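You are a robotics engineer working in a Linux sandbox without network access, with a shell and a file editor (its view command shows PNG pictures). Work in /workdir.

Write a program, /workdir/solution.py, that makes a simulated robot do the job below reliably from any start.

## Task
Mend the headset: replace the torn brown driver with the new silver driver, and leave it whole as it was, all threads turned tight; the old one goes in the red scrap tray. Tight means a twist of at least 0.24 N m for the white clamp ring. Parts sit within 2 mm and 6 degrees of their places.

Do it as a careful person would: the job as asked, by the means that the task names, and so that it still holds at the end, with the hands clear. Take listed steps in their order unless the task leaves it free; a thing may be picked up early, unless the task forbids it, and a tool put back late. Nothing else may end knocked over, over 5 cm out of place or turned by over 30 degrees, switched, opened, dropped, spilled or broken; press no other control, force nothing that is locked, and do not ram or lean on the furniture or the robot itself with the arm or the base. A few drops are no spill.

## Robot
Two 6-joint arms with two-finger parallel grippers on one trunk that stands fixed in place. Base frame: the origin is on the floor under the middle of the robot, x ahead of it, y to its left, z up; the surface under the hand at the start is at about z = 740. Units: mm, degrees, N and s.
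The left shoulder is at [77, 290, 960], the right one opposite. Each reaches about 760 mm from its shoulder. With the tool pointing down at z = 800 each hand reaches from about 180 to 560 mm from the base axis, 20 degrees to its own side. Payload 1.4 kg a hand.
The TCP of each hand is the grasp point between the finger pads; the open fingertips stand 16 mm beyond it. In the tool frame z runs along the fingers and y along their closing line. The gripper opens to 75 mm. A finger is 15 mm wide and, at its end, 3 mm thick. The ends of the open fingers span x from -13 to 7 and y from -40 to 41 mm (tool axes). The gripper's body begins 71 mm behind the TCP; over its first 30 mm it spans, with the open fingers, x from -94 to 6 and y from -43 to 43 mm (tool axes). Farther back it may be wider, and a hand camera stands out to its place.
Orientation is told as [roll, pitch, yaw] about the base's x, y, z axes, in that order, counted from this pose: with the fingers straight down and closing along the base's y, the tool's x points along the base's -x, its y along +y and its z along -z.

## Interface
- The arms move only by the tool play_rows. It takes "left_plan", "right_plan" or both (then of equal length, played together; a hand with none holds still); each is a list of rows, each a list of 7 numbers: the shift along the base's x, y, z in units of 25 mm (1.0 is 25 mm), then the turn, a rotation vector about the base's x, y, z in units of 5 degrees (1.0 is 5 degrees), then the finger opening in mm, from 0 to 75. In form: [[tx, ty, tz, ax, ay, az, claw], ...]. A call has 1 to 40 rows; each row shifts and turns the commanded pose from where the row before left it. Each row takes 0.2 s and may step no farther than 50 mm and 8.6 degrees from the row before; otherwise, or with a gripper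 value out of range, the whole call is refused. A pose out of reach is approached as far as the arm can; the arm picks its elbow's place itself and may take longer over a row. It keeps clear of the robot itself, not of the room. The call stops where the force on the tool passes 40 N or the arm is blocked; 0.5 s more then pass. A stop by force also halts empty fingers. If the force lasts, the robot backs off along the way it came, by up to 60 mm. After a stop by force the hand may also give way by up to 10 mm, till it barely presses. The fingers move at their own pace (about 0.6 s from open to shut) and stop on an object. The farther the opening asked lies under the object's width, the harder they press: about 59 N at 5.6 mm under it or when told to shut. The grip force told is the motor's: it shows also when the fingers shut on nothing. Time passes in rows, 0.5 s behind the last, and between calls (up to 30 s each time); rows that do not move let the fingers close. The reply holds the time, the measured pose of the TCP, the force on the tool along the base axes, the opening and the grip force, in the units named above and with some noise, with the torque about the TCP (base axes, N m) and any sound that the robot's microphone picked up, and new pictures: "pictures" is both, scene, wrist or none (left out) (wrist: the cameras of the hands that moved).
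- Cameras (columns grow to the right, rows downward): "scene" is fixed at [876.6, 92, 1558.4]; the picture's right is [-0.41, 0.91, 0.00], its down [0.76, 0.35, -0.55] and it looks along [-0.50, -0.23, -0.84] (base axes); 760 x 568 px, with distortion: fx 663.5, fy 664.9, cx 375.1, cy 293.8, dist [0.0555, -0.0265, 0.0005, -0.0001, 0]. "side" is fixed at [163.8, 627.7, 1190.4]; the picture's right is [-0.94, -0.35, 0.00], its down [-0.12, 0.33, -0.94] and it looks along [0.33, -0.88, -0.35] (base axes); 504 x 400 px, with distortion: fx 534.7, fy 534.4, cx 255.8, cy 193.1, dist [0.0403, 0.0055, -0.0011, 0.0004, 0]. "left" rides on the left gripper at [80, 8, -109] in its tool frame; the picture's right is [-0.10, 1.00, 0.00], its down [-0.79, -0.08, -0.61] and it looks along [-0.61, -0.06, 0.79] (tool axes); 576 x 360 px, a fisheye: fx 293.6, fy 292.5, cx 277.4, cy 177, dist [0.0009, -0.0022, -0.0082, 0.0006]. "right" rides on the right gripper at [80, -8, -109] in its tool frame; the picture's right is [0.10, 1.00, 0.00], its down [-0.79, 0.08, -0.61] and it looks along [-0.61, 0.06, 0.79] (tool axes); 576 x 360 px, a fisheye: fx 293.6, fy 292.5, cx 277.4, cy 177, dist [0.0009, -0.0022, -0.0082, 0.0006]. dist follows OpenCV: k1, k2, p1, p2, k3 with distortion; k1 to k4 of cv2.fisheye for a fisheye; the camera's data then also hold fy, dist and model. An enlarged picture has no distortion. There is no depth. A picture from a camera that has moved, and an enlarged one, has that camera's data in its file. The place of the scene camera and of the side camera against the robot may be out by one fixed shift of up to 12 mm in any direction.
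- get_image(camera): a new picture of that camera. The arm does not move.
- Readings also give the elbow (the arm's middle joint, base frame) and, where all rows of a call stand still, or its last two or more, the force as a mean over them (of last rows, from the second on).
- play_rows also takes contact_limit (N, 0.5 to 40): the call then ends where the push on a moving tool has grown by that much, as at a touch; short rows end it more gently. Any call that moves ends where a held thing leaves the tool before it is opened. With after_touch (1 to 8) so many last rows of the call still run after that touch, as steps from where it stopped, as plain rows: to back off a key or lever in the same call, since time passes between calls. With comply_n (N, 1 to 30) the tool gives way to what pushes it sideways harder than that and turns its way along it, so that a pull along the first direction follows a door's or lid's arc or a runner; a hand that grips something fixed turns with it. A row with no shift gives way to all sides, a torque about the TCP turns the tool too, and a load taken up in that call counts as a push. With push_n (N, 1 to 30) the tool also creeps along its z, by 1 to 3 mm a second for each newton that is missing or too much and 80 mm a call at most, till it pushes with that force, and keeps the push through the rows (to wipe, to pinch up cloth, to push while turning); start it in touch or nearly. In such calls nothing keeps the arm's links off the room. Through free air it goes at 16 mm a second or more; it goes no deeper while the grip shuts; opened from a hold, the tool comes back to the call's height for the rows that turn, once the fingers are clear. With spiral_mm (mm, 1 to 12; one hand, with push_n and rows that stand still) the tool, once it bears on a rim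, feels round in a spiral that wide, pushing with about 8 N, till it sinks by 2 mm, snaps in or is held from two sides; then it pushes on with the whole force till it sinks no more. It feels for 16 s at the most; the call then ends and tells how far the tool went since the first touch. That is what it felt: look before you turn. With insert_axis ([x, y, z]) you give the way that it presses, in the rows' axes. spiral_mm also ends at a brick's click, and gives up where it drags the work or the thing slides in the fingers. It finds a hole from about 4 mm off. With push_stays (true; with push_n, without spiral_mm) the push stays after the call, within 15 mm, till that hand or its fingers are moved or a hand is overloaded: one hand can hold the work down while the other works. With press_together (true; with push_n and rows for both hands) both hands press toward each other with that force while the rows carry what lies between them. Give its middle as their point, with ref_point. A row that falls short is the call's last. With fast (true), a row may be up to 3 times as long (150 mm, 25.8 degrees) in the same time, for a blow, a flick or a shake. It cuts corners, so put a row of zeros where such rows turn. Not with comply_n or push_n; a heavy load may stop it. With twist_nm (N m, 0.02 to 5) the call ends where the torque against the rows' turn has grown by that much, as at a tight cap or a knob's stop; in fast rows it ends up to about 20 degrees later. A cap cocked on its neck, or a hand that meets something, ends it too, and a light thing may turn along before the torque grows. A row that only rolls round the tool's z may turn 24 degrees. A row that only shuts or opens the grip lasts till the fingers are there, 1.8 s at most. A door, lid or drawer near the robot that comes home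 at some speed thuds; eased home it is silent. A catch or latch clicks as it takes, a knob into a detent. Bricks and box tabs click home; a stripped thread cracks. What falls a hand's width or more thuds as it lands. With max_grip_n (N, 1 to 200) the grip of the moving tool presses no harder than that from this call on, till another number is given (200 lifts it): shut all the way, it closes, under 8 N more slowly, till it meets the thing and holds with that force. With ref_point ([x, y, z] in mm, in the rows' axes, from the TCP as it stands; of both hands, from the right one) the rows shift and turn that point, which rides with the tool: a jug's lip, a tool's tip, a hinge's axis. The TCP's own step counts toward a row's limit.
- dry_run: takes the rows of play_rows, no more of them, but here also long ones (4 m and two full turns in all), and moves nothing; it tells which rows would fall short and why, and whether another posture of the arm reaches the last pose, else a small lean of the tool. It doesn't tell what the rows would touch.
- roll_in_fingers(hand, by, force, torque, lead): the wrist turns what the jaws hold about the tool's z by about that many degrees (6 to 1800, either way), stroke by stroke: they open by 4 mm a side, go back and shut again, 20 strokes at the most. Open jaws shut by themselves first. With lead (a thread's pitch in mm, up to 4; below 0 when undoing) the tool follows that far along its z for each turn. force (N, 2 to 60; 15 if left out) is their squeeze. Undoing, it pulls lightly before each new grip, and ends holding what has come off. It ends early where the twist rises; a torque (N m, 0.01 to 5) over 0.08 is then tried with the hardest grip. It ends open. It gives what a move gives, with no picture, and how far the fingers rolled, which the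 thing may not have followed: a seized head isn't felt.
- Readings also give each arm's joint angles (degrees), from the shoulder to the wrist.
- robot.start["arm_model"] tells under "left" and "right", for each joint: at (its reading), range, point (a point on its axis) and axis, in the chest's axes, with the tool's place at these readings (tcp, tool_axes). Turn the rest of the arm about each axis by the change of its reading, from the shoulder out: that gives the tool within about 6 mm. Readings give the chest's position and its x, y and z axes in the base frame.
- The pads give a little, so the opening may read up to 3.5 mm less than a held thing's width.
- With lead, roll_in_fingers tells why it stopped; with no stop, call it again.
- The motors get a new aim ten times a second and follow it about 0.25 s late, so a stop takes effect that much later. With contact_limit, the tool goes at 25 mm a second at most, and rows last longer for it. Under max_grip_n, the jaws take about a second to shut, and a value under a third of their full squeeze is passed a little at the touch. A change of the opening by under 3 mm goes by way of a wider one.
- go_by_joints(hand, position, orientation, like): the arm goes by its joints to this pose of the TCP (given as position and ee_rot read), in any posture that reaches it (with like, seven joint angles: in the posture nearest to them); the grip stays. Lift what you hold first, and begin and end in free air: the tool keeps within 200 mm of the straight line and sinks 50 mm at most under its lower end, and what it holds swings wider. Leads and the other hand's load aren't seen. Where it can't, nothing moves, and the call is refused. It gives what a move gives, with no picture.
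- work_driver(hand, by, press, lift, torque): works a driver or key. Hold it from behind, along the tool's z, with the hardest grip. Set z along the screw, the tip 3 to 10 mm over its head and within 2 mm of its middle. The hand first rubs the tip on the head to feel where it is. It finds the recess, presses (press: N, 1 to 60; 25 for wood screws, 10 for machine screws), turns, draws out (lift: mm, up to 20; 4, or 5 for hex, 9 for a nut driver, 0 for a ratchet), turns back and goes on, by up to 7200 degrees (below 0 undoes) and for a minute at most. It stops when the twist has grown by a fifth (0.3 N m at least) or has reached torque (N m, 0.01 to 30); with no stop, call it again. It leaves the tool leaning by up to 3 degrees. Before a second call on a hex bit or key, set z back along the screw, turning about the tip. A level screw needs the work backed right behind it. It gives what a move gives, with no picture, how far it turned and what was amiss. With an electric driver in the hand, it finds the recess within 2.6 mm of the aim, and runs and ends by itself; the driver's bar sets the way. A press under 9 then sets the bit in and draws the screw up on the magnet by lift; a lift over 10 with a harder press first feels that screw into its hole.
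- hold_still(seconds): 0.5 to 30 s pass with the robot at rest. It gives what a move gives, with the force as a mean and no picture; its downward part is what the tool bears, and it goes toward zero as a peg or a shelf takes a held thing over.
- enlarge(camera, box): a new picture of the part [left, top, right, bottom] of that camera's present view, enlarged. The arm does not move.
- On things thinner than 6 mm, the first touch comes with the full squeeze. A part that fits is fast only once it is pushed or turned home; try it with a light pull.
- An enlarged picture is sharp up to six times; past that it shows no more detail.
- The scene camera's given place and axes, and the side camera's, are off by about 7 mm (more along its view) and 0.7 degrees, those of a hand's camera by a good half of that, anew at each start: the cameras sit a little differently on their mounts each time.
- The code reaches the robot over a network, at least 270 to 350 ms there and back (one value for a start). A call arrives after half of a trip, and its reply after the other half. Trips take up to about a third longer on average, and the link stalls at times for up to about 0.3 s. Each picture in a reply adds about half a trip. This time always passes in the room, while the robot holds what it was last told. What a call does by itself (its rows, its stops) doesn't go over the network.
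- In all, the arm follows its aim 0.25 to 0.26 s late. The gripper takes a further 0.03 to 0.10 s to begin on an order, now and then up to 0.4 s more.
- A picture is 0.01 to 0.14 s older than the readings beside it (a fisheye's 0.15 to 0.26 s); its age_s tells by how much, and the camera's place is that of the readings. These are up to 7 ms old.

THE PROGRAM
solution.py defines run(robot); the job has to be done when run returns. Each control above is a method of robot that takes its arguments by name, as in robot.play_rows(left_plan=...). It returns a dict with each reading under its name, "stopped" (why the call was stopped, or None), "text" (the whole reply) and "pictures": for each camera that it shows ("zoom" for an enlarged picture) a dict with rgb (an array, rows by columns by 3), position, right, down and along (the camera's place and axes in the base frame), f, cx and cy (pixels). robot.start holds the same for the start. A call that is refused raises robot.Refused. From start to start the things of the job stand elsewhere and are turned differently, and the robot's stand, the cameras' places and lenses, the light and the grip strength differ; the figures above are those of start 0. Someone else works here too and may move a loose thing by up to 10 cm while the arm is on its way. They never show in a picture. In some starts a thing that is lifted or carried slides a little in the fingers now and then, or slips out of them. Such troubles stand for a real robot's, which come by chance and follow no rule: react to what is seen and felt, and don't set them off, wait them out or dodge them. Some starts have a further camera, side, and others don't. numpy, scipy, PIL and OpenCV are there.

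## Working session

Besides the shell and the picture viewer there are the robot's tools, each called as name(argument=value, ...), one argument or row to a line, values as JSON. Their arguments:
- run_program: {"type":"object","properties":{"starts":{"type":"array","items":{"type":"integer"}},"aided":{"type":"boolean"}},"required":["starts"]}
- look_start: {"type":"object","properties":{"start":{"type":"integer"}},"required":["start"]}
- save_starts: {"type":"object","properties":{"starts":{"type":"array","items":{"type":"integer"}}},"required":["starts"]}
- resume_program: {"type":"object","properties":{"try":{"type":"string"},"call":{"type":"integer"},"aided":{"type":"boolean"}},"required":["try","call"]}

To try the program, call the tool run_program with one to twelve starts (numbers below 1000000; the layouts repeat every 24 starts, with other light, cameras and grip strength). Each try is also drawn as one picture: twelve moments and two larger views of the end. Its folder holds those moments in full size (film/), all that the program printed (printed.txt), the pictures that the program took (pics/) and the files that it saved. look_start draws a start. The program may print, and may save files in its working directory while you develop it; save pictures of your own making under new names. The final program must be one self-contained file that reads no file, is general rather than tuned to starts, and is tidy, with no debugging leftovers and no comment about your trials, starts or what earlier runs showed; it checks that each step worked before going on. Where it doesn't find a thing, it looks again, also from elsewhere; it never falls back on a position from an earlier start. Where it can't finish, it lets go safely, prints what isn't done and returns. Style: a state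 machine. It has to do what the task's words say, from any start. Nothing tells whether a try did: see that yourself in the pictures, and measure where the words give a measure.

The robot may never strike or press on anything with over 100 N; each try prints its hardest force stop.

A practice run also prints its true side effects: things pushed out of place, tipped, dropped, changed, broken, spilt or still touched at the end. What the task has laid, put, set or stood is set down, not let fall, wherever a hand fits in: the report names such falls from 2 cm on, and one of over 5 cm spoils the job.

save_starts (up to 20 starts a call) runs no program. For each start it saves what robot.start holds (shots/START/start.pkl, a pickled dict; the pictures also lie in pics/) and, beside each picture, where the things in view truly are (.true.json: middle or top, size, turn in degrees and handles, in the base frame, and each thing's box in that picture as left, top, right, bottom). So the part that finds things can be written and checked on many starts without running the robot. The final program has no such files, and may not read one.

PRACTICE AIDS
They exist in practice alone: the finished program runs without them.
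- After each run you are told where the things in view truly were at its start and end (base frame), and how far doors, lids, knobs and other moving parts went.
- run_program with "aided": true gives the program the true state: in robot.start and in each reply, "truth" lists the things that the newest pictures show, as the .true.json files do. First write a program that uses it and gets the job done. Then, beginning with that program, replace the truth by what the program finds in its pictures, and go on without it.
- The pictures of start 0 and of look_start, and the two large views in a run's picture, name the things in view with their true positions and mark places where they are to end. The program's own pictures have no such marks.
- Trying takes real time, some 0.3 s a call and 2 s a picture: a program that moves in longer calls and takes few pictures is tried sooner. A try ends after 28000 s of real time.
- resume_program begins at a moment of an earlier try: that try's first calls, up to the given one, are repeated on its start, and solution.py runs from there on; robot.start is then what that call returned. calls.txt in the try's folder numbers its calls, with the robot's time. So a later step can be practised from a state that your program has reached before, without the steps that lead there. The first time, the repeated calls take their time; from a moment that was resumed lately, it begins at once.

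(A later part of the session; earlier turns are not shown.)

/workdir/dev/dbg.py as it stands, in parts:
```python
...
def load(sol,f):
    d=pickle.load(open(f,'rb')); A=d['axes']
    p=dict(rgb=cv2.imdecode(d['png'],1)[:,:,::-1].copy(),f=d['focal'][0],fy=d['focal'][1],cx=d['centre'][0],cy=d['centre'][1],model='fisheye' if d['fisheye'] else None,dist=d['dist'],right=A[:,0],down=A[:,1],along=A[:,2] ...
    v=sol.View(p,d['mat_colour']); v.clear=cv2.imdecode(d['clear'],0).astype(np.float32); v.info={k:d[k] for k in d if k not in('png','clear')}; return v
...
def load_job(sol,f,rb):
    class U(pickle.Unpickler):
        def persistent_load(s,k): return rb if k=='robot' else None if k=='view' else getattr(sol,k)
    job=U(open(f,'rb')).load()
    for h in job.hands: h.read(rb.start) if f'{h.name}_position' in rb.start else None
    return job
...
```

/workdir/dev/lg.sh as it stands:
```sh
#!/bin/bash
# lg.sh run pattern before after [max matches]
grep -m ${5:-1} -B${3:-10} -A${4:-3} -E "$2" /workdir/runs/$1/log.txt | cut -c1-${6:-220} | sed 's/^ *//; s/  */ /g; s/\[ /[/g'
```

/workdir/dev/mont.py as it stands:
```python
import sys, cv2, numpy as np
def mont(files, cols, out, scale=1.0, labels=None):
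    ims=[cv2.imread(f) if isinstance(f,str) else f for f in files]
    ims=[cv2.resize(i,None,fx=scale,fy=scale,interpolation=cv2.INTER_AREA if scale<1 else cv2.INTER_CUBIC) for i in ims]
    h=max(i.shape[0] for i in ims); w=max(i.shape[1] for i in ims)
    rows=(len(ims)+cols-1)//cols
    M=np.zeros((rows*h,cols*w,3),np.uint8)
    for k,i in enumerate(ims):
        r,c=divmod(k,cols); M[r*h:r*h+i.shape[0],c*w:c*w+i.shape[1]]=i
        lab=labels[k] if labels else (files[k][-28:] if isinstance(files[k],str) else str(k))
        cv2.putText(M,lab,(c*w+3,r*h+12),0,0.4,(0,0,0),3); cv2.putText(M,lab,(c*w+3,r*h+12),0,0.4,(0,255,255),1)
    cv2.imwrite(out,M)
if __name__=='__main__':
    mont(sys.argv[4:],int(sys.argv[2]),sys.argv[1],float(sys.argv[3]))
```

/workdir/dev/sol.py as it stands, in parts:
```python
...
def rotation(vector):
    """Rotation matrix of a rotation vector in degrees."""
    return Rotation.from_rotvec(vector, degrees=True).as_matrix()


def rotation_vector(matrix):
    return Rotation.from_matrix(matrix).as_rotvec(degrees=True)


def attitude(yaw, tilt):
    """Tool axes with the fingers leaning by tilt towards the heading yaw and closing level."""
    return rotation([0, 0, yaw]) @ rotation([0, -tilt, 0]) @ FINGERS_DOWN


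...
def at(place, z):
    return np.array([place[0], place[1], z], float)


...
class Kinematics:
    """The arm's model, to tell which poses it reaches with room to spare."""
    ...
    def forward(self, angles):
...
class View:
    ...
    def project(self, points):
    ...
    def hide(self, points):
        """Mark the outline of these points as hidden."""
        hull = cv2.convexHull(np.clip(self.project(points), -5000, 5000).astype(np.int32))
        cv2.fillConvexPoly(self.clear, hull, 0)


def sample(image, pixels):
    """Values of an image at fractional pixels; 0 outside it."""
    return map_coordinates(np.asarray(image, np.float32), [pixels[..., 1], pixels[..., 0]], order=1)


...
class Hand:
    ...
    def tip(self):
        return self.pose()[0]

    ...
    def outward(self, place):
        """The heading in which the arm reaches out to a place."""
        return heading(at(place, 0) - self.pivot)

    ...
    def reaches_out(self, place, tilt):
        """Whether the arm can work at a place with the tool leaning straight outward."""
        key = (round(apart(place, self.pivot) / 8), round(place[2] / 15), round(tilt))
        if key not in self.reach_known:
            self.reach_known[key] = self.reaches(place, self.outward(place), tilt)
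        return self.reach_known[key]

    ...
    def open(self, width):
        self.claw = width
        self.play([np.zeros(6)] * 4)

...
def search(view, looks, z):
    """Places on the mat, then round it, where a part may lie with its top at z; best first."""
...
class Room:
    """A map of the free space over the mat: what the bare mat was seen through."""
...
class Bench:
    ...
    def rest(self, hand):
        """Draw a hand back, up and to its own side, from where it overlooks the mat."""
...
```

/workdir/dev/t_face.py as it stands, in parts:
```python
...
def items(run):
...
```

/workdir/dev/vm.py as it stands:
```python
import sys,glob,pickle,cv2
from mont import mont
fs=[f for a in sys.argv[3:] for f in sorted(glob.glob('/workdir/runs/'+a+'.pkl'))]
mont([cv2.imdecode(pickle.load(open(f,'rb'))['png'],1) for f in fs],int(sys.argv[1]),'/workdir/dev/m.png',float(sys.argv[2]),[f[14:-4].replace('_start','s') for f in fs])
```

```bash
cd /workdir/dev; cat > t_room.py <<'EOF'
import sol,dbg,glob,sys,numpy as np,cv2
from mont import mont
class RB:
    start={}
def job_of(run,state):
    f=sorted(glob.glob(f'/workdir/runs/{run}/job_*_{state}.pk'))[0]
    return dbg.load_job(sol,f,RB())
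def draw(job,extra=()):
    S=1.0; W,H=1000,760
    im=np.full((H,W,3),230,np.uint8)
    def px(p): return (int(W/2-p[1]*S),int(200-p[0]*S))
    fr=job.room.free.all(0); P=job.room.POINTS
    for p,f,f0 in zip(P.reshape(-1,3),fr.ravel(),job.room.free[0].ravel()):
        x,y=px(p); cv2.rectangle(im,(x-2,y-2),(x+2,y+2),(180,200,120) if f else (90,90,160) if f0 else (40,40,40),-1)
    for h,c in zip(job.hands,((0,0,255),(255,0,0))):
        cv2.circle(im,px(h.pivot),8,c,-1); cv2.circle(im,px(h.tip),5,c,-1)
        for t,th in ((12,1),(20,1)):
            rs=[r for r in range(100,700,8) if h.reaches_out(sol.at(h.pivot+r*sol.rotation([0,0,h.outward((0,0))])[:,0],20),t)]
            for r in (min(rs),max(rs)): cv2.circle(im,px(h.pivot),r,c,th)
            print(h.name,t,min(rs),max(rs),end='; ')
    print()
    for k,(p,s) in job.places.items(): cv2.circle(im,px(p),int(k.radius),(0,255,255),2); cv2.putText(im,k.name,px(p),0,0.5,(0,0,0))
    for p in extra: cv2.drawMarker(im,px(p),(255,0,255))
    return im
if __name__=='__main__':
    ims=[draw(job_of(*a.split(':'))) for a in sys.argv[1:]]
    mont(ims,2,'/workdir/dev/m.png',0.8,sys.argv[1:])
EOF
python3 t_room.py 043_start26:take_old_driver_out 043_start31:take_grille_off 043_start40:take_grille_off 043_start44:fit_grille 2>&1 | tail -5 ; python3 t_room.py 043_start26:take_old_driver_out 043_start31:take_grille_off 043_start40:take_grille_off 043_start44:take_old_driver_out
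```

```text
              ~~~~~~^^^^^^^^^^^^^^^
  File "/workdir/dev/t_room.py", line 6, in job_of
    f=sorted(glob.glob(f'/workdir/runs/{run}/job_*_{state}.pk'))[0]
      ~~~~~~~~~~~~~~~~~~~~~~~~~~~~~~~~~~~~~~~~~~~~~~~~~~~~~~~~~~^^^
IndexError: list index out of range
left 12 100 508; left 20 140 540; right 12 108 516; right 20 148 548; 
left 12 100 516; left 20 140 548; right 12 116 532; right 20 156 564; 
left 12 100 492; left 20 124 532; right 12 108 516; right 20 156 548; 
left 12 124 532; left 20 172 564; right 12 108 516; right 20 156 548; 
```

View /workdir/dev/m.png

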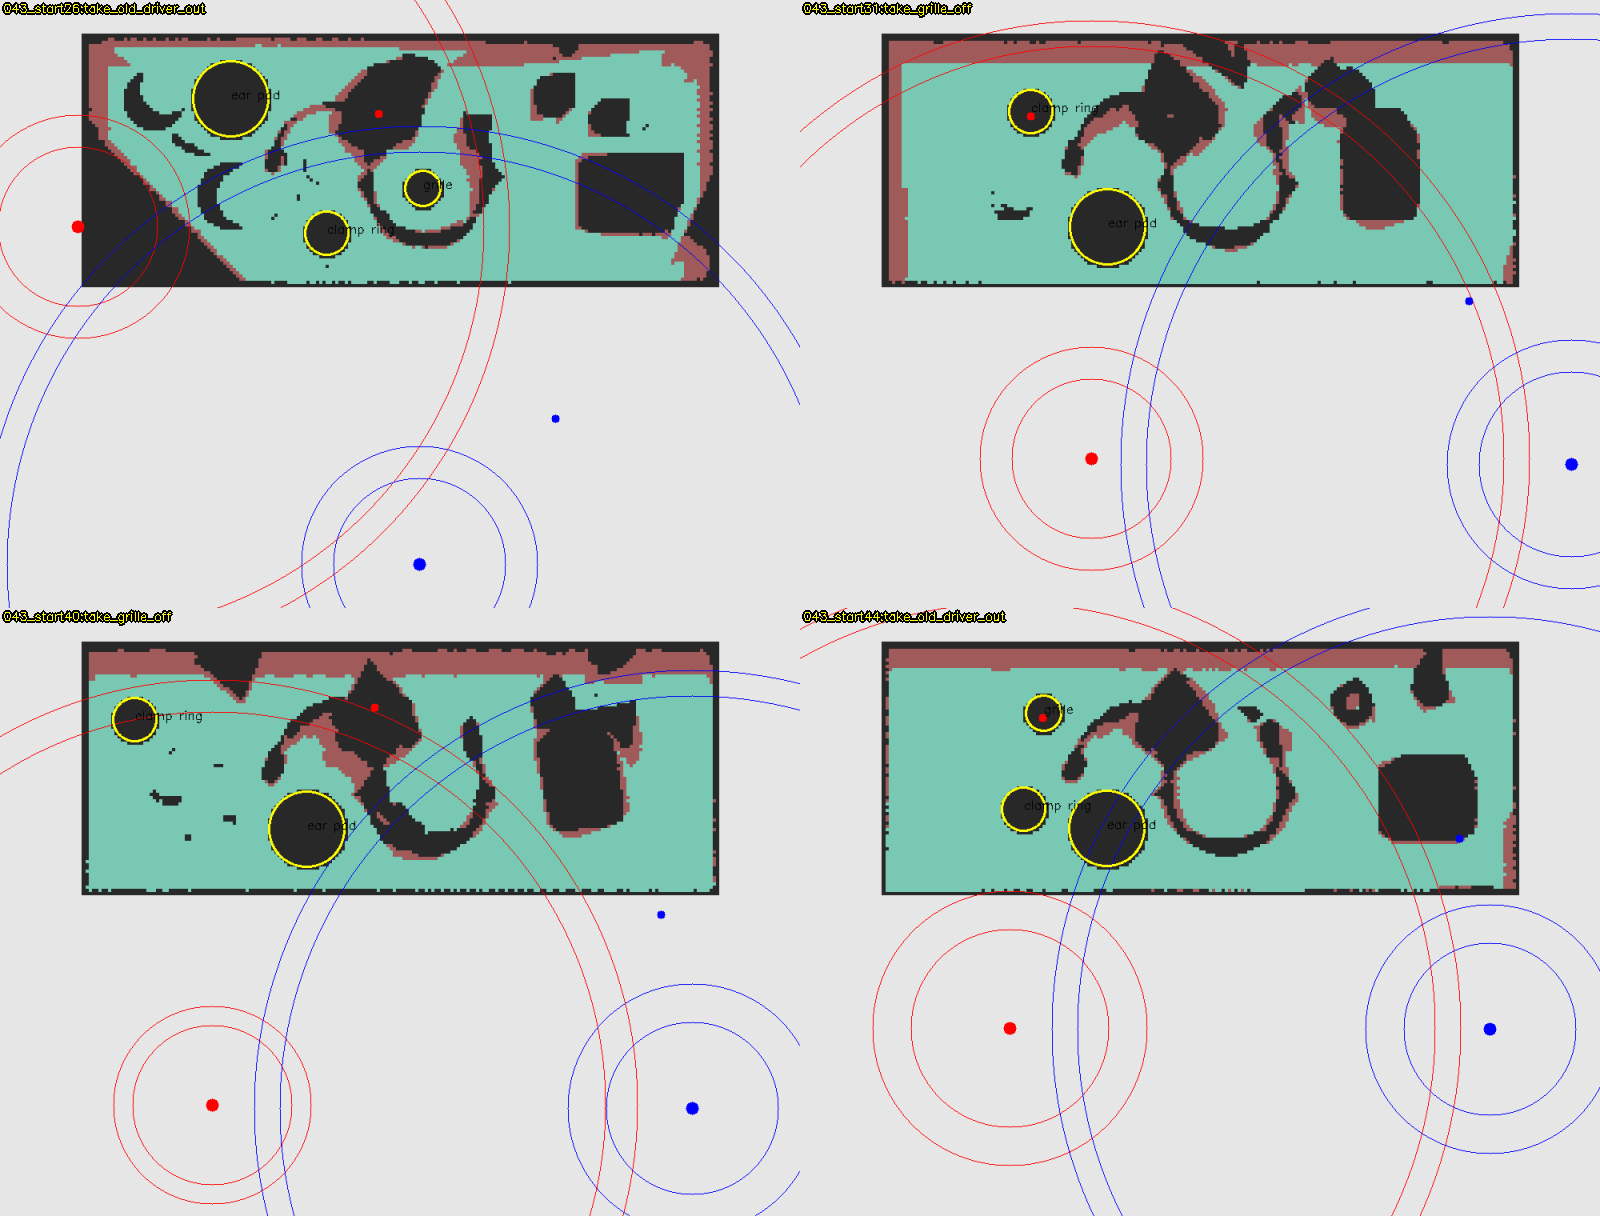

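```bash
cd /workdir/dev; grep -E "look l" ../runs/043_start26/log.txt | sed -n 5,16p | cut -c1-120;  awk '/== take_grille_off/{f=1} f' ../runs/043_start31/log.txt | grep "look l" | head -14 | cut -c1-120
cat > t_rev.py <<'EOF'
import sol,dbg,glob,sys,numpy as np,cv2
from mont import mont
ims=[];names=[]
for a in sys.argv[1:]:
  for f in sorted(glob.glob('/workdir/runs/'+a+'.pkl')):
    v=dbg.load(sol,f); im=v.rgb[:,:,::-1].copy(); m=im.copy(); m[(~v.mat)&(v.clear>0)]=(255,0,255)
    ims+= [im,cv2.addWeighted(im,0.5,m,0.5,0)]; names+=[f[14:-4],'']
mont(ims,2,'/workdir/dev/m.png',1.3,names)
EOF
```

```text
    [22] look l  tip=[95.  38.7 61. ] rpy=[ -0.1 -12.7 -69.2] jump=[ 0.6  0.  -0.1] n=[171] w=42.2
    [45] look l  tip=[96.8 41.  81.8] rpy=[  0.4 -12.9 -68.5] jump=[-0.5 -0.1  0.2] n=[185] w=36.4
    [52] look l  tip=[99.8 41.5 67.2] rpy=[ -0.2 -12.  -68.5] jump=[ 0.4  0.1 -0.2] n=[175] w=36.4
    [66] look l  tip=[98.9 41.9 48. ] rpy=[ -0.2 -12.2 -68.5] jump=[ 0.9  0.8 -0.1] n=[171] w=17.7
    [73] look l  tip=[95.9 47.1 54.9] rpy=[ -2.9 -10.5 -67.9] jump=[-0.7 -0.6 -0.9] n=[160] w=17.7
    [79] look l  tip=[ 85.4 258.6  46.9] rpy=[ -0.4 -12.7 -49.1] jump=[-2.5 -0.5  1.5] n=[262] w=17.6
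    [83] look l  tip=[-33.8 115.2  45.2] rpy=[  0.6 -12.3 -87.9] jump=[ 4.6 -0.2 -0.7] n=[135] w=17.6
    [87] look l  tip=[102.7 234.6  45.8] rpy=[ -0.2 -12.4 -49.8] jump=[-3.1 -0.8  0.8] n=[201] w=17.6
    [92] look l  tip=[105.4 236.3  30.5] rpy=[ -0.1 -12.1 -50.1] jump=[ 0.  -0.1 -0.1] n=[165] w=17.6
    [108] look l  tip=[65.9 30.9 62.5] rpy=[   0.3  -11.2 -147.2] jump=[ 1.9  2.3 -1.6] n=[318] w=65.8
    [114] look l  tip=[61.3 29.8 49.8] rpy=[   0.2  -12.  -148.7] jump=[ 0.3  0.3 -0.1] n=[290] w=65.8
    [130] look l  tip=[62.7 29.1 64. ] rpy=[   0.6  -11.9 -148.3] jump=[-0.2 -0.1  0.1] n=[320] w=65.4
    [377] look l  tip=[64.2 31.  63.7] rpy=[ -0.1 -12.8 -13.2] jump=[0.8 0.2 0.9] n=[228] w=57.8
    [382] look l  tip=[63.7 29.9 49.6] rpy=[ -0.1 -12.7 -13.3] jump=[-0.2  0.1 -0.3] n=[199] w=57.8
    [394] look l  tip=[64.1 29.3 36.1] rpy=[ -0.1 -12.9 -13.4] jump=[ 0.1 -0.8  0.1] n=[210] w=43.6
    [401] look l  tip=[63.1 29.8 41.3] rpy=[  0.  -12.6 -13.4] jump=[-0.1  0.1 -0.4] n=[216] w=43.6
    [407] look l  tip=[ -7.9 219.4  27.5] rpy=[ -0.1 -12.8  13.2] jump=[ 0.2 -1.  -0.1] n=[218] w=43.6
    [412] look l  tip=[-103.   204.1   26.6] rpy=[ -0.1 -12.4  14.5] jump=[0.6 0.1 0. ] n=[170] w=43.3
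    [416] look l  tip=[ 23.1 282.8  28.7] rpy=[ -0.1 -12.8  20.4] jump=[-0.8 -0.5 -0.5] n=[149] w=43.3
    [421] look l  tip=[-97.8 301.7  26.7] rpy=[ -0.2 -12.8  31.3] jump=[ 0.1  1.  -0.3] n=[204] w=43.3
    [425] look l  tip=[-59.2 311.   27.5] rpy=[ -0.2 -12.3  29.4] jump=[-0.8  0.9  0.2] n=[212] w=43.3
    [429] look l  tip=[-34.4 319.   28. ] rpy=[ -0.2 -12.6  28.6] jump=[-0.  -0.1 -0.1] n=[186] w=43.3
    [434] look l  tip=[ 70.1 294.3  29.8] rpy=[ -0.1 -12.8  19.9] jump=[-0.3  0.  -0.1] n=[131] w=43.3
    [440] look l  tip=[-22.5 -39.   30.6] rpy=[ -0.1 -12.8 -26.5] jump=[ 1.7 -1.2  1.5] n=[267] w=43.3
    [444] look l  tip=[ -97.6 -144.5   27.1] rpy=[ -0.1 -12.6 -45. ] jump=[-0.1 -0.8 -0.6] n=[173] w=43.3
    [459] look l  tip=[63.1 29.5 57.4] rpy=[ -0.4 -12.3 -13.9] jump=[-0.6 -0.6  0.2] n=[224] w=62.0
```

```bash
cd /workdir/dev; python3 t_rev.py 043_start26/v0079w 043_start31/v0407w 043_start31/v0421w
```

```text
(no output)
```

View /workdir/dev/m.png

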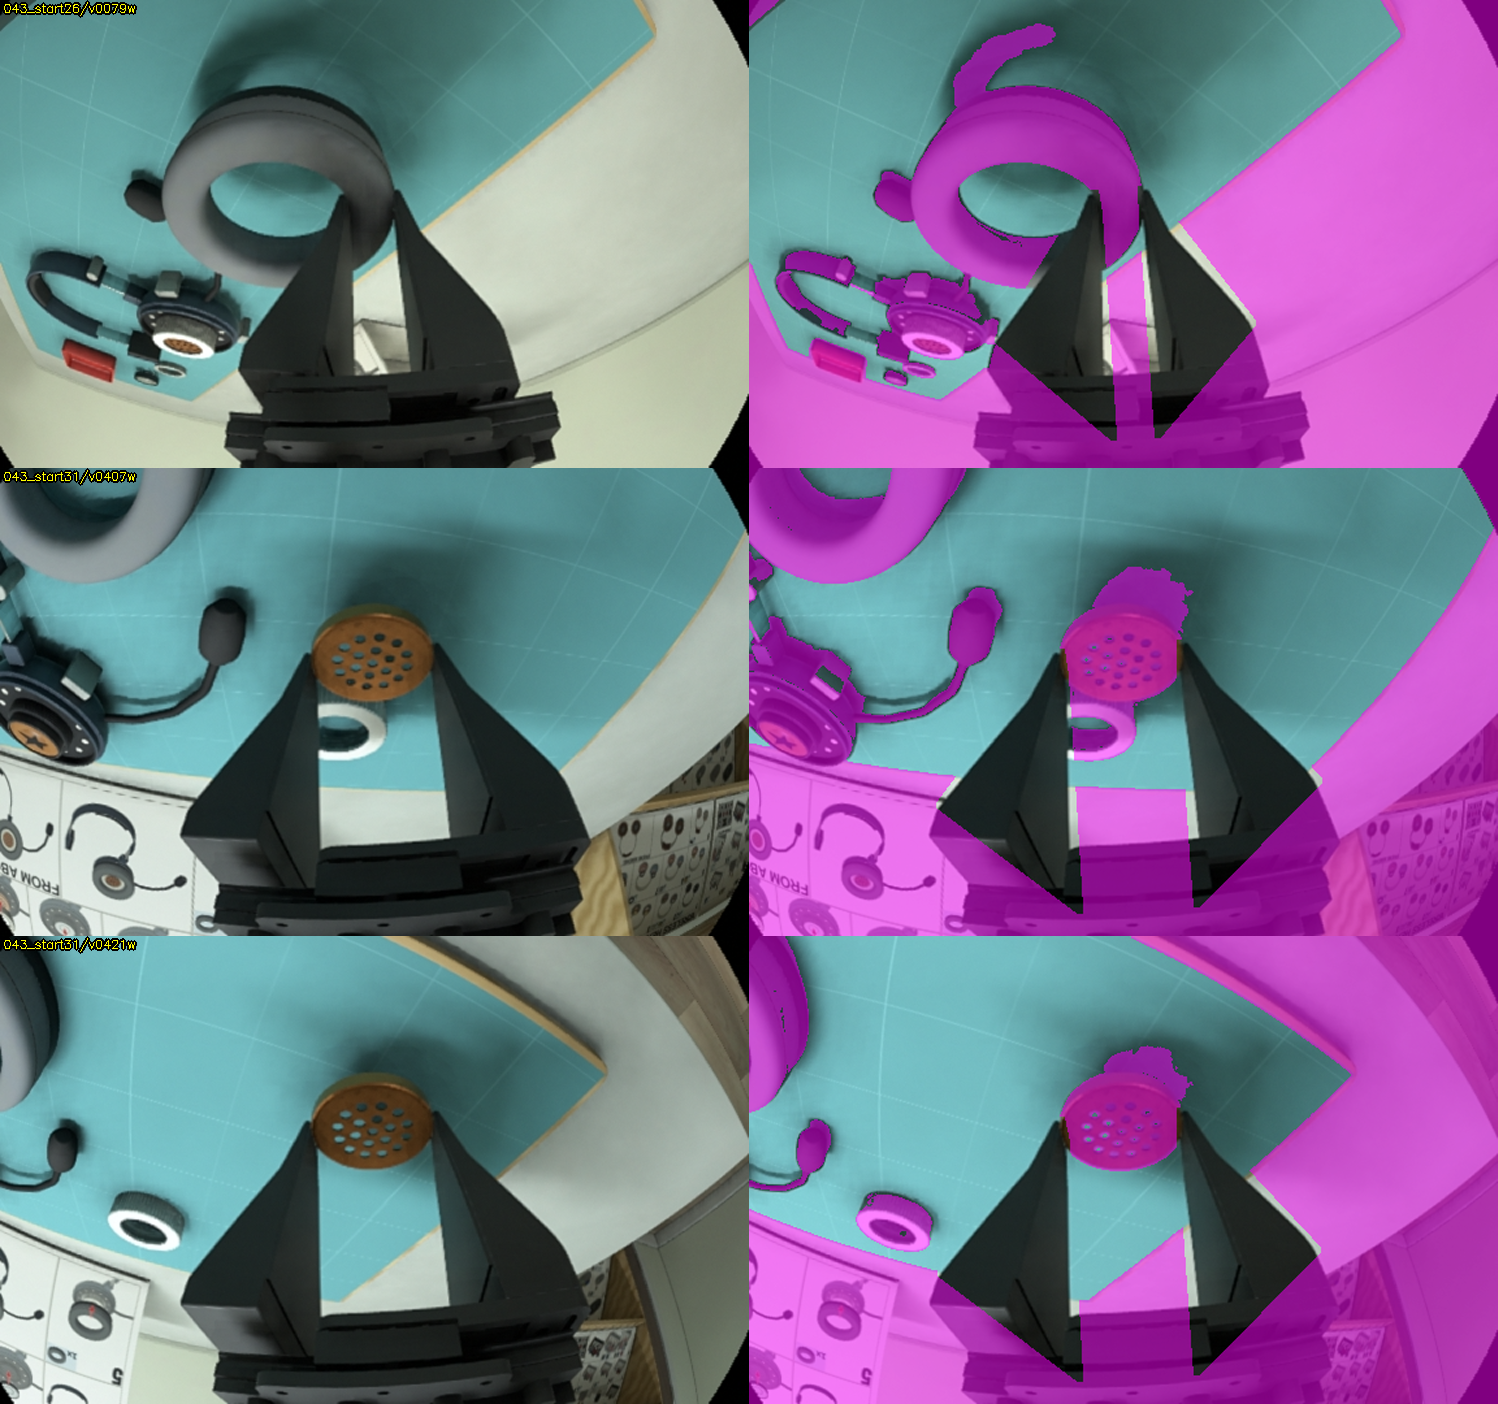

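```bash
cd /workdir/dev; cat > t_shadow.py <<'EOF'
import sol,dbg,glob,re,numpy as np,cv2
np.set_printoptions(precision=2,suppress=True)
# views with a part held low over the bare mat: colours on the ground within 35 mm of the spot, outside the held part
for d in sorted(glob.glob('/workdir/runs/043_start*')):
    worst=[]
    for f in sorted(glob.glob(d+'/v*w.pkl')):
        import pickle; i=pickle.load(open(f,'rb'))
        w=i['opening']; tip=i['tip']
        part=next((p for p in (sol.PAD,sol.RING,sol.GRILLE,sol.NEW_DRIVER) if abs(p.width-w)<1.0),None)
        if part is None or tip[1]<90 or not part.height+12<tip[2]+part.depth<part.height+40: continue
        v=dbg.load(sol,f); top=tip-part.aside*i['tool'][:,1]+part.depth*sol.UP
        v.hide(np.vstack([top+(part.radius+6)*sol.CIRCLE+z*sol.UP for z in (5,-part.height-5)]))
        P=sol.Room.POINTS.reshape(-1,3); P=P[np.linalg.norm(P[:,:2]-top[:2],axis=1)<part.radius+8]
        px=v.project(P); ok=sol.sample(v.clear,px)>0.9
        if ok.sum()<5: continue
        worst.append(f"{part.name[:3]} {sol.sample(v.warmth,px)[ok].max():.2f}/{sol.sample(v.light,px)[ok].min():.1f}")
    print(d[-7:],' '.join(worst[:11]))
EOF
python3 t_shadow.py
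```

```text
start26 ear -0.03/-1.2 ear -0.02/-1.1 ear -0.02/-0.8 cla -0.03/-0.8 cla 0.49/-1.4 cla -0.01/-0.8 gri 0.00/-1.0 gri 0.44/-0.7 new -0.00/-1.1
start29 ear -0.05/-0.9 cla -0.03/-0.8 gri 0.02/-0.8
start31 ear -0.05/-0.9 cla -0.03/-1.2 cla -0.01/-1.0 gri 0.00/-1.1 gri 0.01/-1.2 gri 0.02/-1.2 gri 0.01/-1.1 gri -0.00/-1.0 gri -0.00/-1.1 gri 0.00/-1.1
start32 
start35 ear -0.02/-0.6 cla -0.00/-0.8 gri 0.04/-0.5
start37 cla -0.02/-0.6 gri 0.03/-0.6 ear 0.40/-1.7 ear 0.42/-1.5 ear 0.33/-1.6
start38 ear -0.03/-0.7 cla -0.00/-0.8 gri 0.04/-0.7
start40 ear -0.04/-0.9 cla -0.01/-1.0 cla -0.00/-1.0 cla -0.02/-0.9 cla -0.03/-1.1 cla -0.01/-0.9 cla -0.01/-0.9 gri 0.02/-1.1 gri 0.03/-0.9
start43 ear -0.05/-0.9
start44 cla 0.01/-0.6 gri 0.03/-0.6 new 0.01/-0.5
start46 ear -0.03/-1.1 ear -0.01/-0.9 cla -0.01/-1.0 cla -0.02/-1.2 cla 0.00/-0.8 gri 0.02/-0.9
start47 ear -0.05/-0.9 cla -0.02/-0.9 gri 0.01/-1.0
```

```bash
cd /workdir/dev; ./lg.sh 043_start32 'STOPPED' 6 14 1 700; echo; ./lg.sh 043_start31 'held thing left' 8 12 1 700; grep -l "held thing left" ../runs/*/log.txt ../runs/*/printed.txt
```

```text
[55] descend () {'stall': 3} ok=True steps=5 tip-goal=[0.4 -0.2 0.6]
[59] shut 25 w=18.2 moved=[-1.1 -0.6 -0.1] lag=[0.2 -1.1 1.8]
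[60] look l tip=[77.1 65.1 47. ] rpy=[0.2 -12.4 -21.6] jump=[0.2 1. -0.3] n=[266] w=18.2
fit ear pad: guess=[62.4 29.9 58.8] top=[63.2 29.9 58.6] at_h=[63. 30.1 58.8] lean=0.2 q=0.97
[68] look l tip=[73.7 67.3 55.1] rpy=[-2.3 -11.1 -21.1] jump=[-0.3 -1.4 -0.2] n=[268] w=18.2
cup None
[72] STOPPED stopped in row 8 (left hand): the held thing left the tool; the commanded pose is now the measured one
TEXT t: 104.2 | left_position: [368.0, 238.5, 844.0] | left_ee_rot: [-3.4, -8.4, -15.6] | left_force: [-3.6, 1.6, 0.3] | left_wrist_torque: [0.0, -0.01, 0.04] | left_gripper_width: 0.1 | left_finger_force: 23.1 | left_joint angles: [9.9, 18.4, 0.0, 114.4, 39.1, 85.8, -5.7] | left_elbow: [162.3, 282.7, 1208.9] | right_position: [282.5, -208.9, 987.1] | right_ee_rot: [-3.7, -15.3, 55.1] | right_force: [-0.3, 0.8, 0.0] | right_wrist_torque: [0.03, 0.01, -0.02] | right_gripper_width: 74.8 | right_finger_force: 0.0 | right_joint angles: [24.3, -12.6, 0.0, 113.5, 64.0, 85.5, -29.6] | right_elbow: [26.2, -313.7, 1218.9] | left joints allow a turn about the tool's z of: [110.0, -130.0] | chest p
setback: the left arm was stopped: stopped in row 8 (left hand): the held thing left the tool; the commanded pose is now the measured one
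take pad off
== take_pad_off at call 73, t=105.2, real 01:38:08
[76] look l tip=[78. 66.4 81.2] rpy=[-0.5 -12.9 -21.1] jump=[0.6 1.5 0.4] n=[312] w=36.1
fit ear pad: guess=[62.4 29.9 58.7] None
cup [63. 29.8 -0.1]
unscrew ring
== unscrew_ring at call 78, t=None, real 01:38:29
[81] look l tip=[66.8 26.4 71.3] rpy=[1.4 -12.3 -101.8] jump=[0.3 -2.8 4.4] n=[207] w=66.2
cup None
fit clamp ring: guess=[63. 29.8 43. ] None
setback: the clamp ring is not on the cup
unscrew ring

[683] descend () {'above': 12.6} ok=True steps=3 tip-goal=[0.1 0.7 13.6]
[684] look l tip=[-112.5 -232.6 16. ] rpy=[0.2 -11.8 -9.6] jump=[-0. -0.2 0. ] n=[184] w=58.6
fit grille: guess=[-114.2 -233.1 5.9] top=[-114.2 -233.1 5.8] at_h=[-114.2 -233.1 5.9] lean=0.4 q=1.00
[687] descend () {'above': 7.1} ok=True steps=2 tip-goal=[0.2 0.8 7.7]
[691] descend () {'stall': 3} ok=True steps=4 tip-goal=[-0.9 1.3 0.3]
[696] shut 15 w=43.4 moved=[0.9 0.4 0.2] lag=[-1.3 -0.4 1.5]
[697] look l tip=[-112.8 -231.8 2.5] rpy=[0.6 -11.4 -9.3] jump=[1.5 0.8 -0.4] n=[125] w=43.4
fit grille: guess=[-114.2 -233.1 5.9] top=[-113.7 -231.7 5.8] at_h=[-113.9 -231.7 5.9] lean=0.3 q=1.00
[701] STOPPED stopped in row 8 (left hand): the held thing left the tool; the commanded pose is now the measured one
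TEXT t: 1050.1 | left_position: [380.4, 33.2, 827.4] | left_ee_rot: [0.4, -7.7, -9.8] | left_force: [-2.8, 3.7, -0.4] | left_wrist_torque: [-0.01, -0.02, -0.1] | left_gripper_width: 25.8 | left_finger_force: 0.0 | left_joint angles: [38.5, 40.5, 0.0, 83.9, 49.0, 94.1, 28.5] | left_elbow: [211.0, 181.0, 1162.1] | right_position: [257.5, -179.2, 982.0] | right_ee_rot: [-1.5, -12.0, 67.0] | right_force: [0.5, 1.8, 0.9] | right_wrist_torque: [-0.02, -0.01, 0.0] | right_gripper_width: 74.9 | right_finger_force: 0.0 | right_joint angles: [33.5, -10.9, 0.0, 113.0, 67.0, 84.7, -32.8] | right_elbow: [33.8, -315.9, 1217.4] | left joints allow a turn about the tool's z of: [150.0, -90.0] | chest po
setback: the left arm was stopped: stopped in row 8 (left hand): the held thing left the tool; the commanded pose is now the measured one
fit grille
== fit_grille at call 705, t=1055.5, real 02:07:24
[707] look l tip=[-130.4 130.3 214.2] rpy=[-0.1 -12.5 -30.7] jump=[3.6 -2.5 4.8] n=[470, 468] w=75.4
fit grille: guess=[-40. -270. 5.9] None
[709] look r tip=[-180.4 -349.1 213.3] rpy=[-0.5 -10.1 61.2] jump=[-3.1 -8.5 -0.7] n=[284, 283] w=74.9
fit grille: guess=[-42.5 -235. 5.9] None
fit grille: guess=[-40. -187.5 5.9] None
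fit grille: guess=[35. -235. 5.9] None
[714] look l tip=[-129.8 -82.2 138.5] rpy=[0.2 -11.1 -42.3] jump=[0.3 3.5 -1.3] n=[320, 307] w=75.4
fit grille: guess=[37.5 -262.5 5.9] None
../runs/037_start0/log.txt
../runs/040_start26/log.txt
../runs/040_start27/log.txt
../runs/040_start29/log.txt
../runs/043_start31/log.txt
../runs/043_start32/log.txt
../runs/022_start0/printed.txt
../runs/037_start0/printed.txt
../runs/040_start26/printed.txt
../runs/040_start27/printed.txt
../runs/040_start29/printed.txt
../runs/043_start31/printed.txt
../runs/043_start32/printed.txt
```

```bash
cd /workdir/dev; for r in 037_start0 040_start26 040_start27 040_start29; do echo "-- $r"; grep -B3 "STOPPED.*held thing" ../runs/$r/log.txt | cut -c1-140 | tr -s ' ' | head -8; done; python3 vm.py 3 0.9 '043_start32/v0076w' '043_start32/v0081w' '043_start32/v0082z' '043_start31/v0707w' '043_start31/v0714w' '043_start31/v072[0-3]w'
```

```text
-- 037_start0
 [266] look l tip=[62.2 30.7 51.2] rpy=[ 0.1 -12.2 -103.9] jump=[-0.5 -1. -0.3] n=[132] w=68.1
 [271] descend () {'stall': 4} ok=True steps=5 tip-goal=[-1.6 0.5 -0.3]
 [273] shut 200 w=51.6 moved=[ 2.1 -0.5 1.7] lag=[ 2. -0.3 6.3]
 [277] STOPPED stopped in row 4 (left hand): the held thing left the tool; the commanded pose is now the measured one
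-- 040_start26
 [269] look l tip=[61.6 29. 49.3] rpy=[ 0.5 -11.7 -149.6] jump=[0.1 0.4 0. ] n=[291] w=65.7
 [274] descend () {'stall': 4} ok=True steps=5 tip-goal=[-1.4 0.2 0.3]
 [276] shut 40 w=52.2 moved=[ 0.1 -0.3 -0.1] lag=[ 0.5 -0.2 0.8]
 [278] STOPPED stopped in row 14 (left hand): the held thing left the tool; the commanded pose is now the measured one
--
 [291] look l tip=[60.5 30.6 49.2] rpy=[ 0.3 -11.9 -150.2] jump=[-1.2 -0.6 -0.2] n=[308] w=66.2
 [296] descend () {'stall': 4} ok=True steps=5 tip-goal=[-0.4 -0.2 0.4]
 [298] shut 40 w=52.6 moved=[ 0.2 0.1 -0.3] lag=[-0.1 -1.2 1.3]
-- 040_start27
 [256] look l tip=[62.5 27.8 50.2] rpy=[ 1.2 -11.4 -92.6] jump=[-0.2 -0.6 -0.1] n=[138] w=66.0
 [259] descend () {'stall': 4} ok=True steps=3 tip-goal=[-2.9 0. -0.5]
 [261] shut 40 w=52.6 moved=[ 2. -0.2 0.2] lag=[ 0.9 -1.1 2.5]
 [263] STOPPED stopped in row 15 (left hand): the held thing left the tool; the commanded pose is now the measured one
--
 [277] look l tip=[59.9 29.4 48.7] rpy=[ -0.1 -12.2 -92.8] jump=[ 0.1 -0.1 -0.3] n=[131] w=66.1
 [283] descend () {'stall': 4} ok=True steps=6 tip-goal=[-1.2 -0.3 -2.3]
 [285] shut 40 w=52.5 moved=[ 1.2 -0.2 0.3] lag=[1.6 0.2 1.9]
-- 040_start29
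 [344] look l tip=[62.7 25.6 47.6] rpy=[ 0.4 -12.1 -99.8] jump=[-0.1 -0.7 -0.3] n=[134] w=65.9
 [349] descend () {'stall': 4} ok=True steps=5 tip-goal=[-0.8 1. -0.7]
 [351] shut 40 w=53.0 moved=[ 0.9 -0.1 -0.9] lag=[-0.4 -0.9 -1. ]
 [353] STOPPED stopped in row 14 (left hand): the held thing left the tool; the commanded pose is now the measured one
--
 [368] look l tip=[60.9 29.2 47.9] rpy=[ -0.3 -11.9 -99.4] jump=[ 0.2 0.1 -0.2] n=[129] w=66.4
 [373] descend () {'stall': 4} ok=True steps=5 tip-goal=[-0.2 -0. -0.5]
 [375] shut 40 w=52.8 moved=[ 0.3 0.1 -0.1] lag=[1.3 0.6 1.6]
```

View /workdir/dev/m.png

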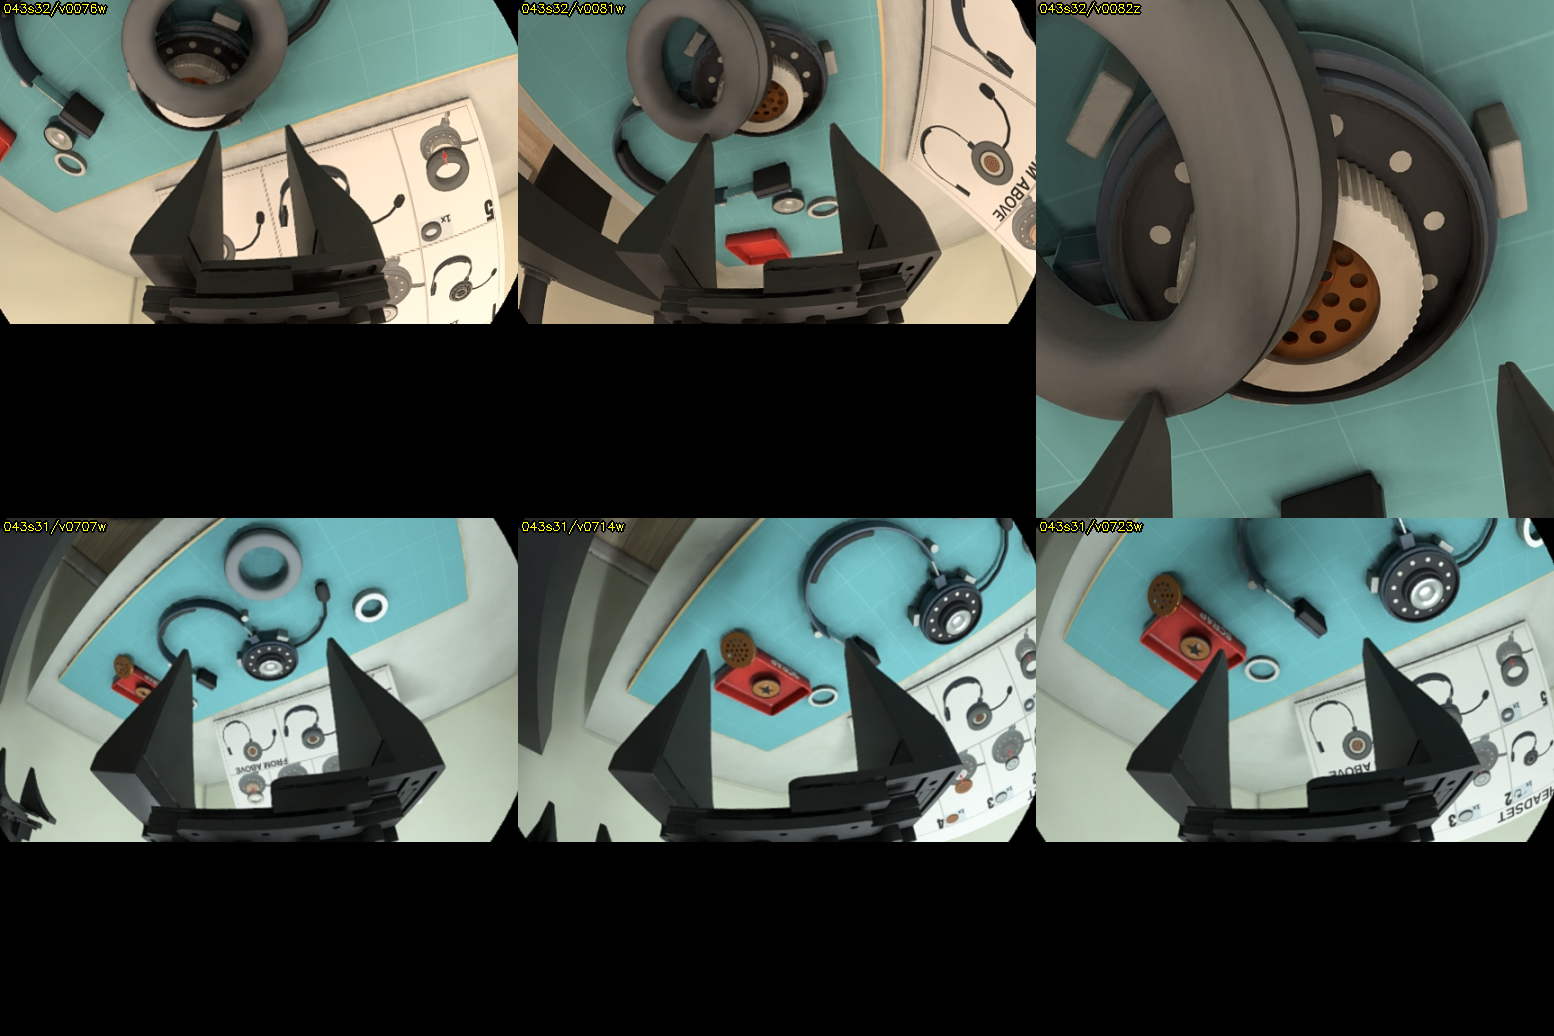

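```bash
cd /workdir/runs; python3 - <<'EOF'
import re,glob
for f in sorted(glob.glob('04[0-3]*/log.txt')):
    seen=set()
    for l in open(f):
        if 'TEXT' in l and 'would meet' in l:
            g=lambda k: re.search(k+r': (\[[^\]]*\])',l)[1]
            why=re.findall(r'[^|]*would meet[^|]*',l)[0][:150]
            key=(g('left_position')[:4],g('right_position')[:4])
            if key in seen: continue
            seen.add(key); print(f[:11],'L',g('left_position'),g('left_ee_rot'),'R',g('right_position'),g('right_ee_rot'),why)
EOF
grep -h -o "would meet[^|]*" 043*/log.txt | sort | uniq -c | head; grep -m1 "would meet" 043_start26/log.txt | cut -c700-1300
```

```text
043_start26 L [235.8, 339.4, 819.4] [2.4, -10.9, 13.2] R [306.8, -295.6, 982.6] [3.8, -10.8, 24.0]  left hand out of reach, approached as far as the arm can: row 12 (row 12: the arm would meet the robot's body; short by 8.0 mm and 2.0 degrees) 
043_start26 L [291.6, 235.4, 978.6] [0.7, -9.4, -45.5] R [258.1, 54.6, 873.1] [2.8, -13.4, 55.4]  right hand out of reach, approached as far as the arm can: row 20 (row 20: the arm would meet the other arm; short by 20.0 mm and 2.0 degrees) 
043_start26 L [291.2, 235.4, 978.2] [0.7, -9.4, -45.5] R [253.8, 56.0, 871.8] [2.8, -13.6, 55.9]  right hand out of reach, approached as far as the arm can: row 21 (row 21: the arm would meet the other arm; short by 19.0 mm and 2.0 degrees) 
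043_start26 L [290.9, 235.9, 978.2] [0.6, -9.4, -45.5] R [255.3, 55.3, 873.6] [2.5, -13.5, 55.4]  right hand out of reach, approached as far as the arm can: row 20 (row 20: the arm would meet the other arm; short by 6.0 mm and 0.0 degrees) 
043_start31 L [321.8, -57.5, 823.6] [-2.8, -8.9, -53.0] R [259.3, -169.6, 986.2] [-0.3, -14.3, 68.8]  left hand out of reach, approached as far as the arm can: row 5 (row 5: the arm would meet the other arm; short by 5.0 mm and 0.0 degrees) 
043_start31 L [317.8, -51.5, 827.3] [-2.9, -7.0, -52.9] R [259.4, -169.7, 986.2] [-0.4, -14.3, 68.8]  left hand out of reach, approached as far as the arm can: row 1 (row 1: the arm would meet the other arm; short by 4.0 mm and 0.0 degrees) 
043_start31 L [356.9, -69.7, 832.3] [-2.2, -9.3, -49.5] R [259.7, -169.5, 986.3] [-0.4, -14.3, 68.8]  left hand out of reach, approached as far as the arm can: row 17 (row 17: the arm would meet the other arm; short by 18.0 mm and 2.0 degrees) 
043_start31 L [357.2, -70.6, 832.3] [-2.2, -9.4, -49.5] R [259.7, -169.5, 986.3] [-0.4, -14.3, 68.8]  left hand out of reach, approached as far as the arm can: row 1 (row 1: the arm would meet the other arm; short by 16.0 mm and 2.0 degrees) 
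      1 would meet the other arm; short by 10.0 mm and 1.0 degrees) 
      1 would meet the other arm; short by 15.0 mm and 2.0 degrees) 
      2 would meet the other arm; short by 16.0 mm and 2.0 degrees) 
      1 would meet the other arm; short by 18.0 mm and 2.0 degrees) 
      2 would meet the other arm; short by 19.0 mm and 2.0 degrees) 
      1 would meet the other arm; short by 20.0 mm and 2.0 degrees) 
      1 would meet the other arm; short by 4.0 mm and 0.0 degrees) 
      1 would meet the other arm; short by 5.0 mm and 0.0 degrees) 
      2 would meet the other arm; short by 6.0 mm and 0.0 degrees) 
      1 would meet the robot's body; short by 8.0 mm and 2.0 degrees) 
0, 107.4, 68.8, 82.1, -23.9] | right_elbow: [62.5, -298.7, 1224.3] | left joints allow a turn about the tool's z of: [110.0, 0.0] | chest position: [0.1, -0.2, 960.1] | chest axes: [[1.0, 0.0, 0.0], [0.0, 1.0, 0.0], [0.0, 0.0, 1.0]]
```

```bash
cd /workdir/dev; ls ../shots | tr '\n' ' '; python3 - <<'EOF'
import cv2,glob
from mont import mont
ids=[0,2,7,12,16,20]
mont([cv2.imread(glob.glob(f'/workdir/shots/{i}/pics/*scene.png')[0]) for i in ids],3,'m.png',0.68,[str(i) for i in ids])
EOF
```

```text
0 1 10 11 12 13 14 15 16 17 18 19 2 20 21 22 23 24 25 26 27 28 29 3 30 31 32 33 34 35 36 37 38 39 4 5 6 7 8 9 
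```

View /workdir/dev/m.png

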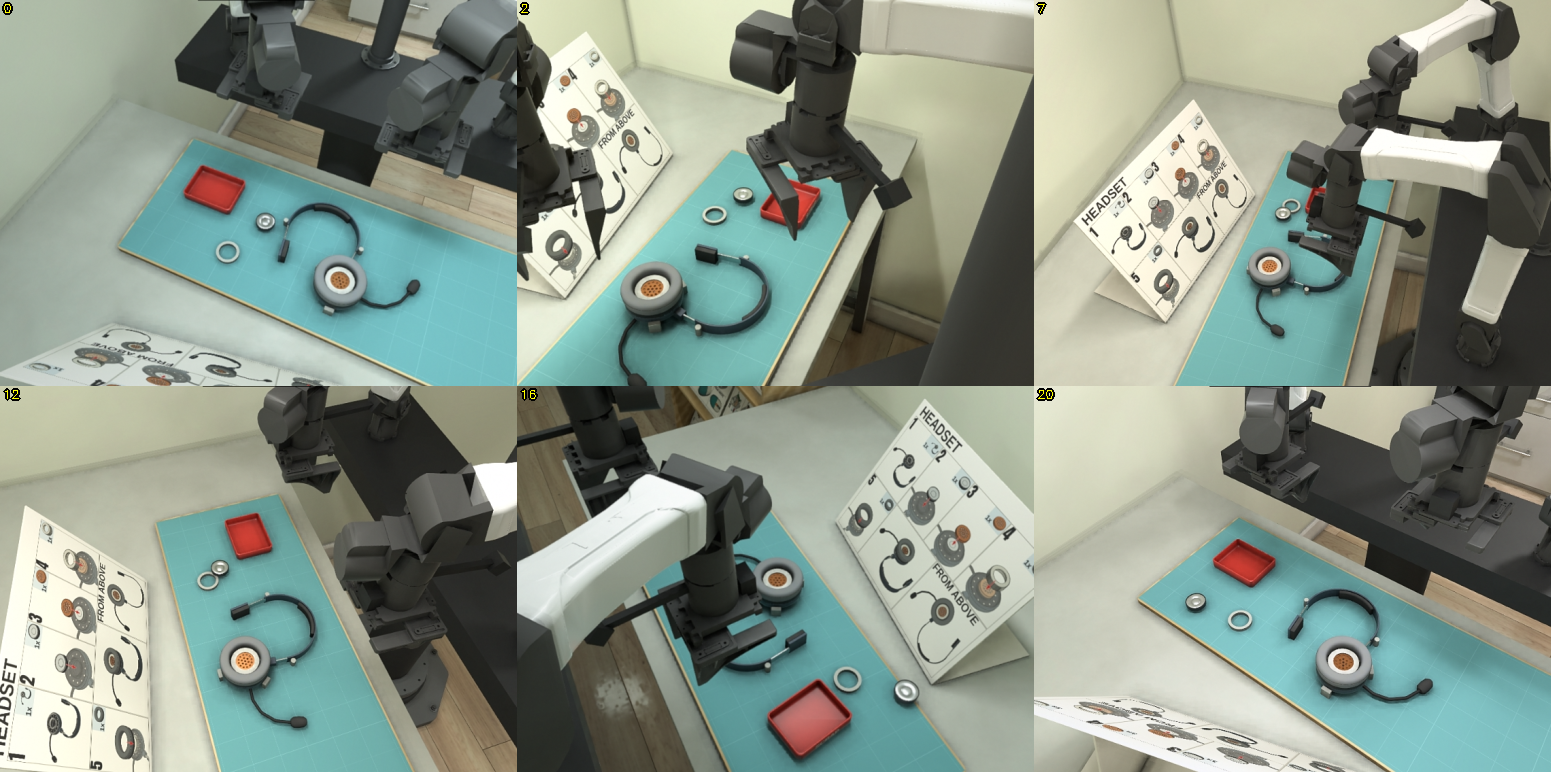

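```bash
cd /workdir/dev; cp -r src src_043; cat sub.py; python3 - <<'EOF'
import sol,pickle,numpy as np
st=pickle.load(open('/workdir/shots/0/start.pkl','rb'))
k=sol.Kinematics(st,'left')
for z in (20,215):
  for r in (160,180,200,220,240,260):
    tool=sol.attitude(0,12); tcp=np.array([77+r,290,752+z])-tool@sol.TIP
    a=k.rest.copy()
    for _ in range(60):
        now,nt,J=k.forward(a); e=np.r_[tcp-now,3*sol.rotation_vector(tool@nt.T)]; a+=np.clip(J.T@np.linalg.solve(J@J.T+0.03*np.eye(6),e),-20,20)
    print(z,r,a.round())
print(k.low,k.high)
EOF
```

```text
def sub(p,*pairs):
    s=open(p).read()
    for a,b in pairs:
        assert s.count(a)==1,(p,a,s.count(a)); s=s.replace(a,b)
    open(p,'w').write(s)
def between(p,a,b,new):
    s=open(p).read(); assert s.count(a)==1,(a,s.count(a)); i=s.index(a); j=s.index(b,i+1); open(p,'w').write(s[:i]+new+s[j:])
20 160 [  3.  -3. 157.  14.  91.   3.]
20 180 [  3.   1. 152.  14.  91.   3.]
20 200 [  3.   6. 148.  15.  91.   3.]
20 220 [  2.   9. 143.  15.  90.   2.]
20 240 [  2.  13. 139.  17.  90.   2.]
20 260 [  2.  16. 134.  18.  90.   2.]
215 160 [  3. -23. 121.  69.  91.   3.]
215 180 [  3. -18. 119.  68.  91.   3.]
215 200 [  3. -14. 115.  66.  91.   3.]
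215 220 [  2.  -9. 112.  65.  90.   2.]
215 240 [  2.  -5. 108.  65.  90.   2.]
215 260 [  2.  -1. 104.  65.  90.   2.]
[-143.  -83.    7.  -83.    7. -113.] [168. 113. 170.  83. 173. 113.]
```

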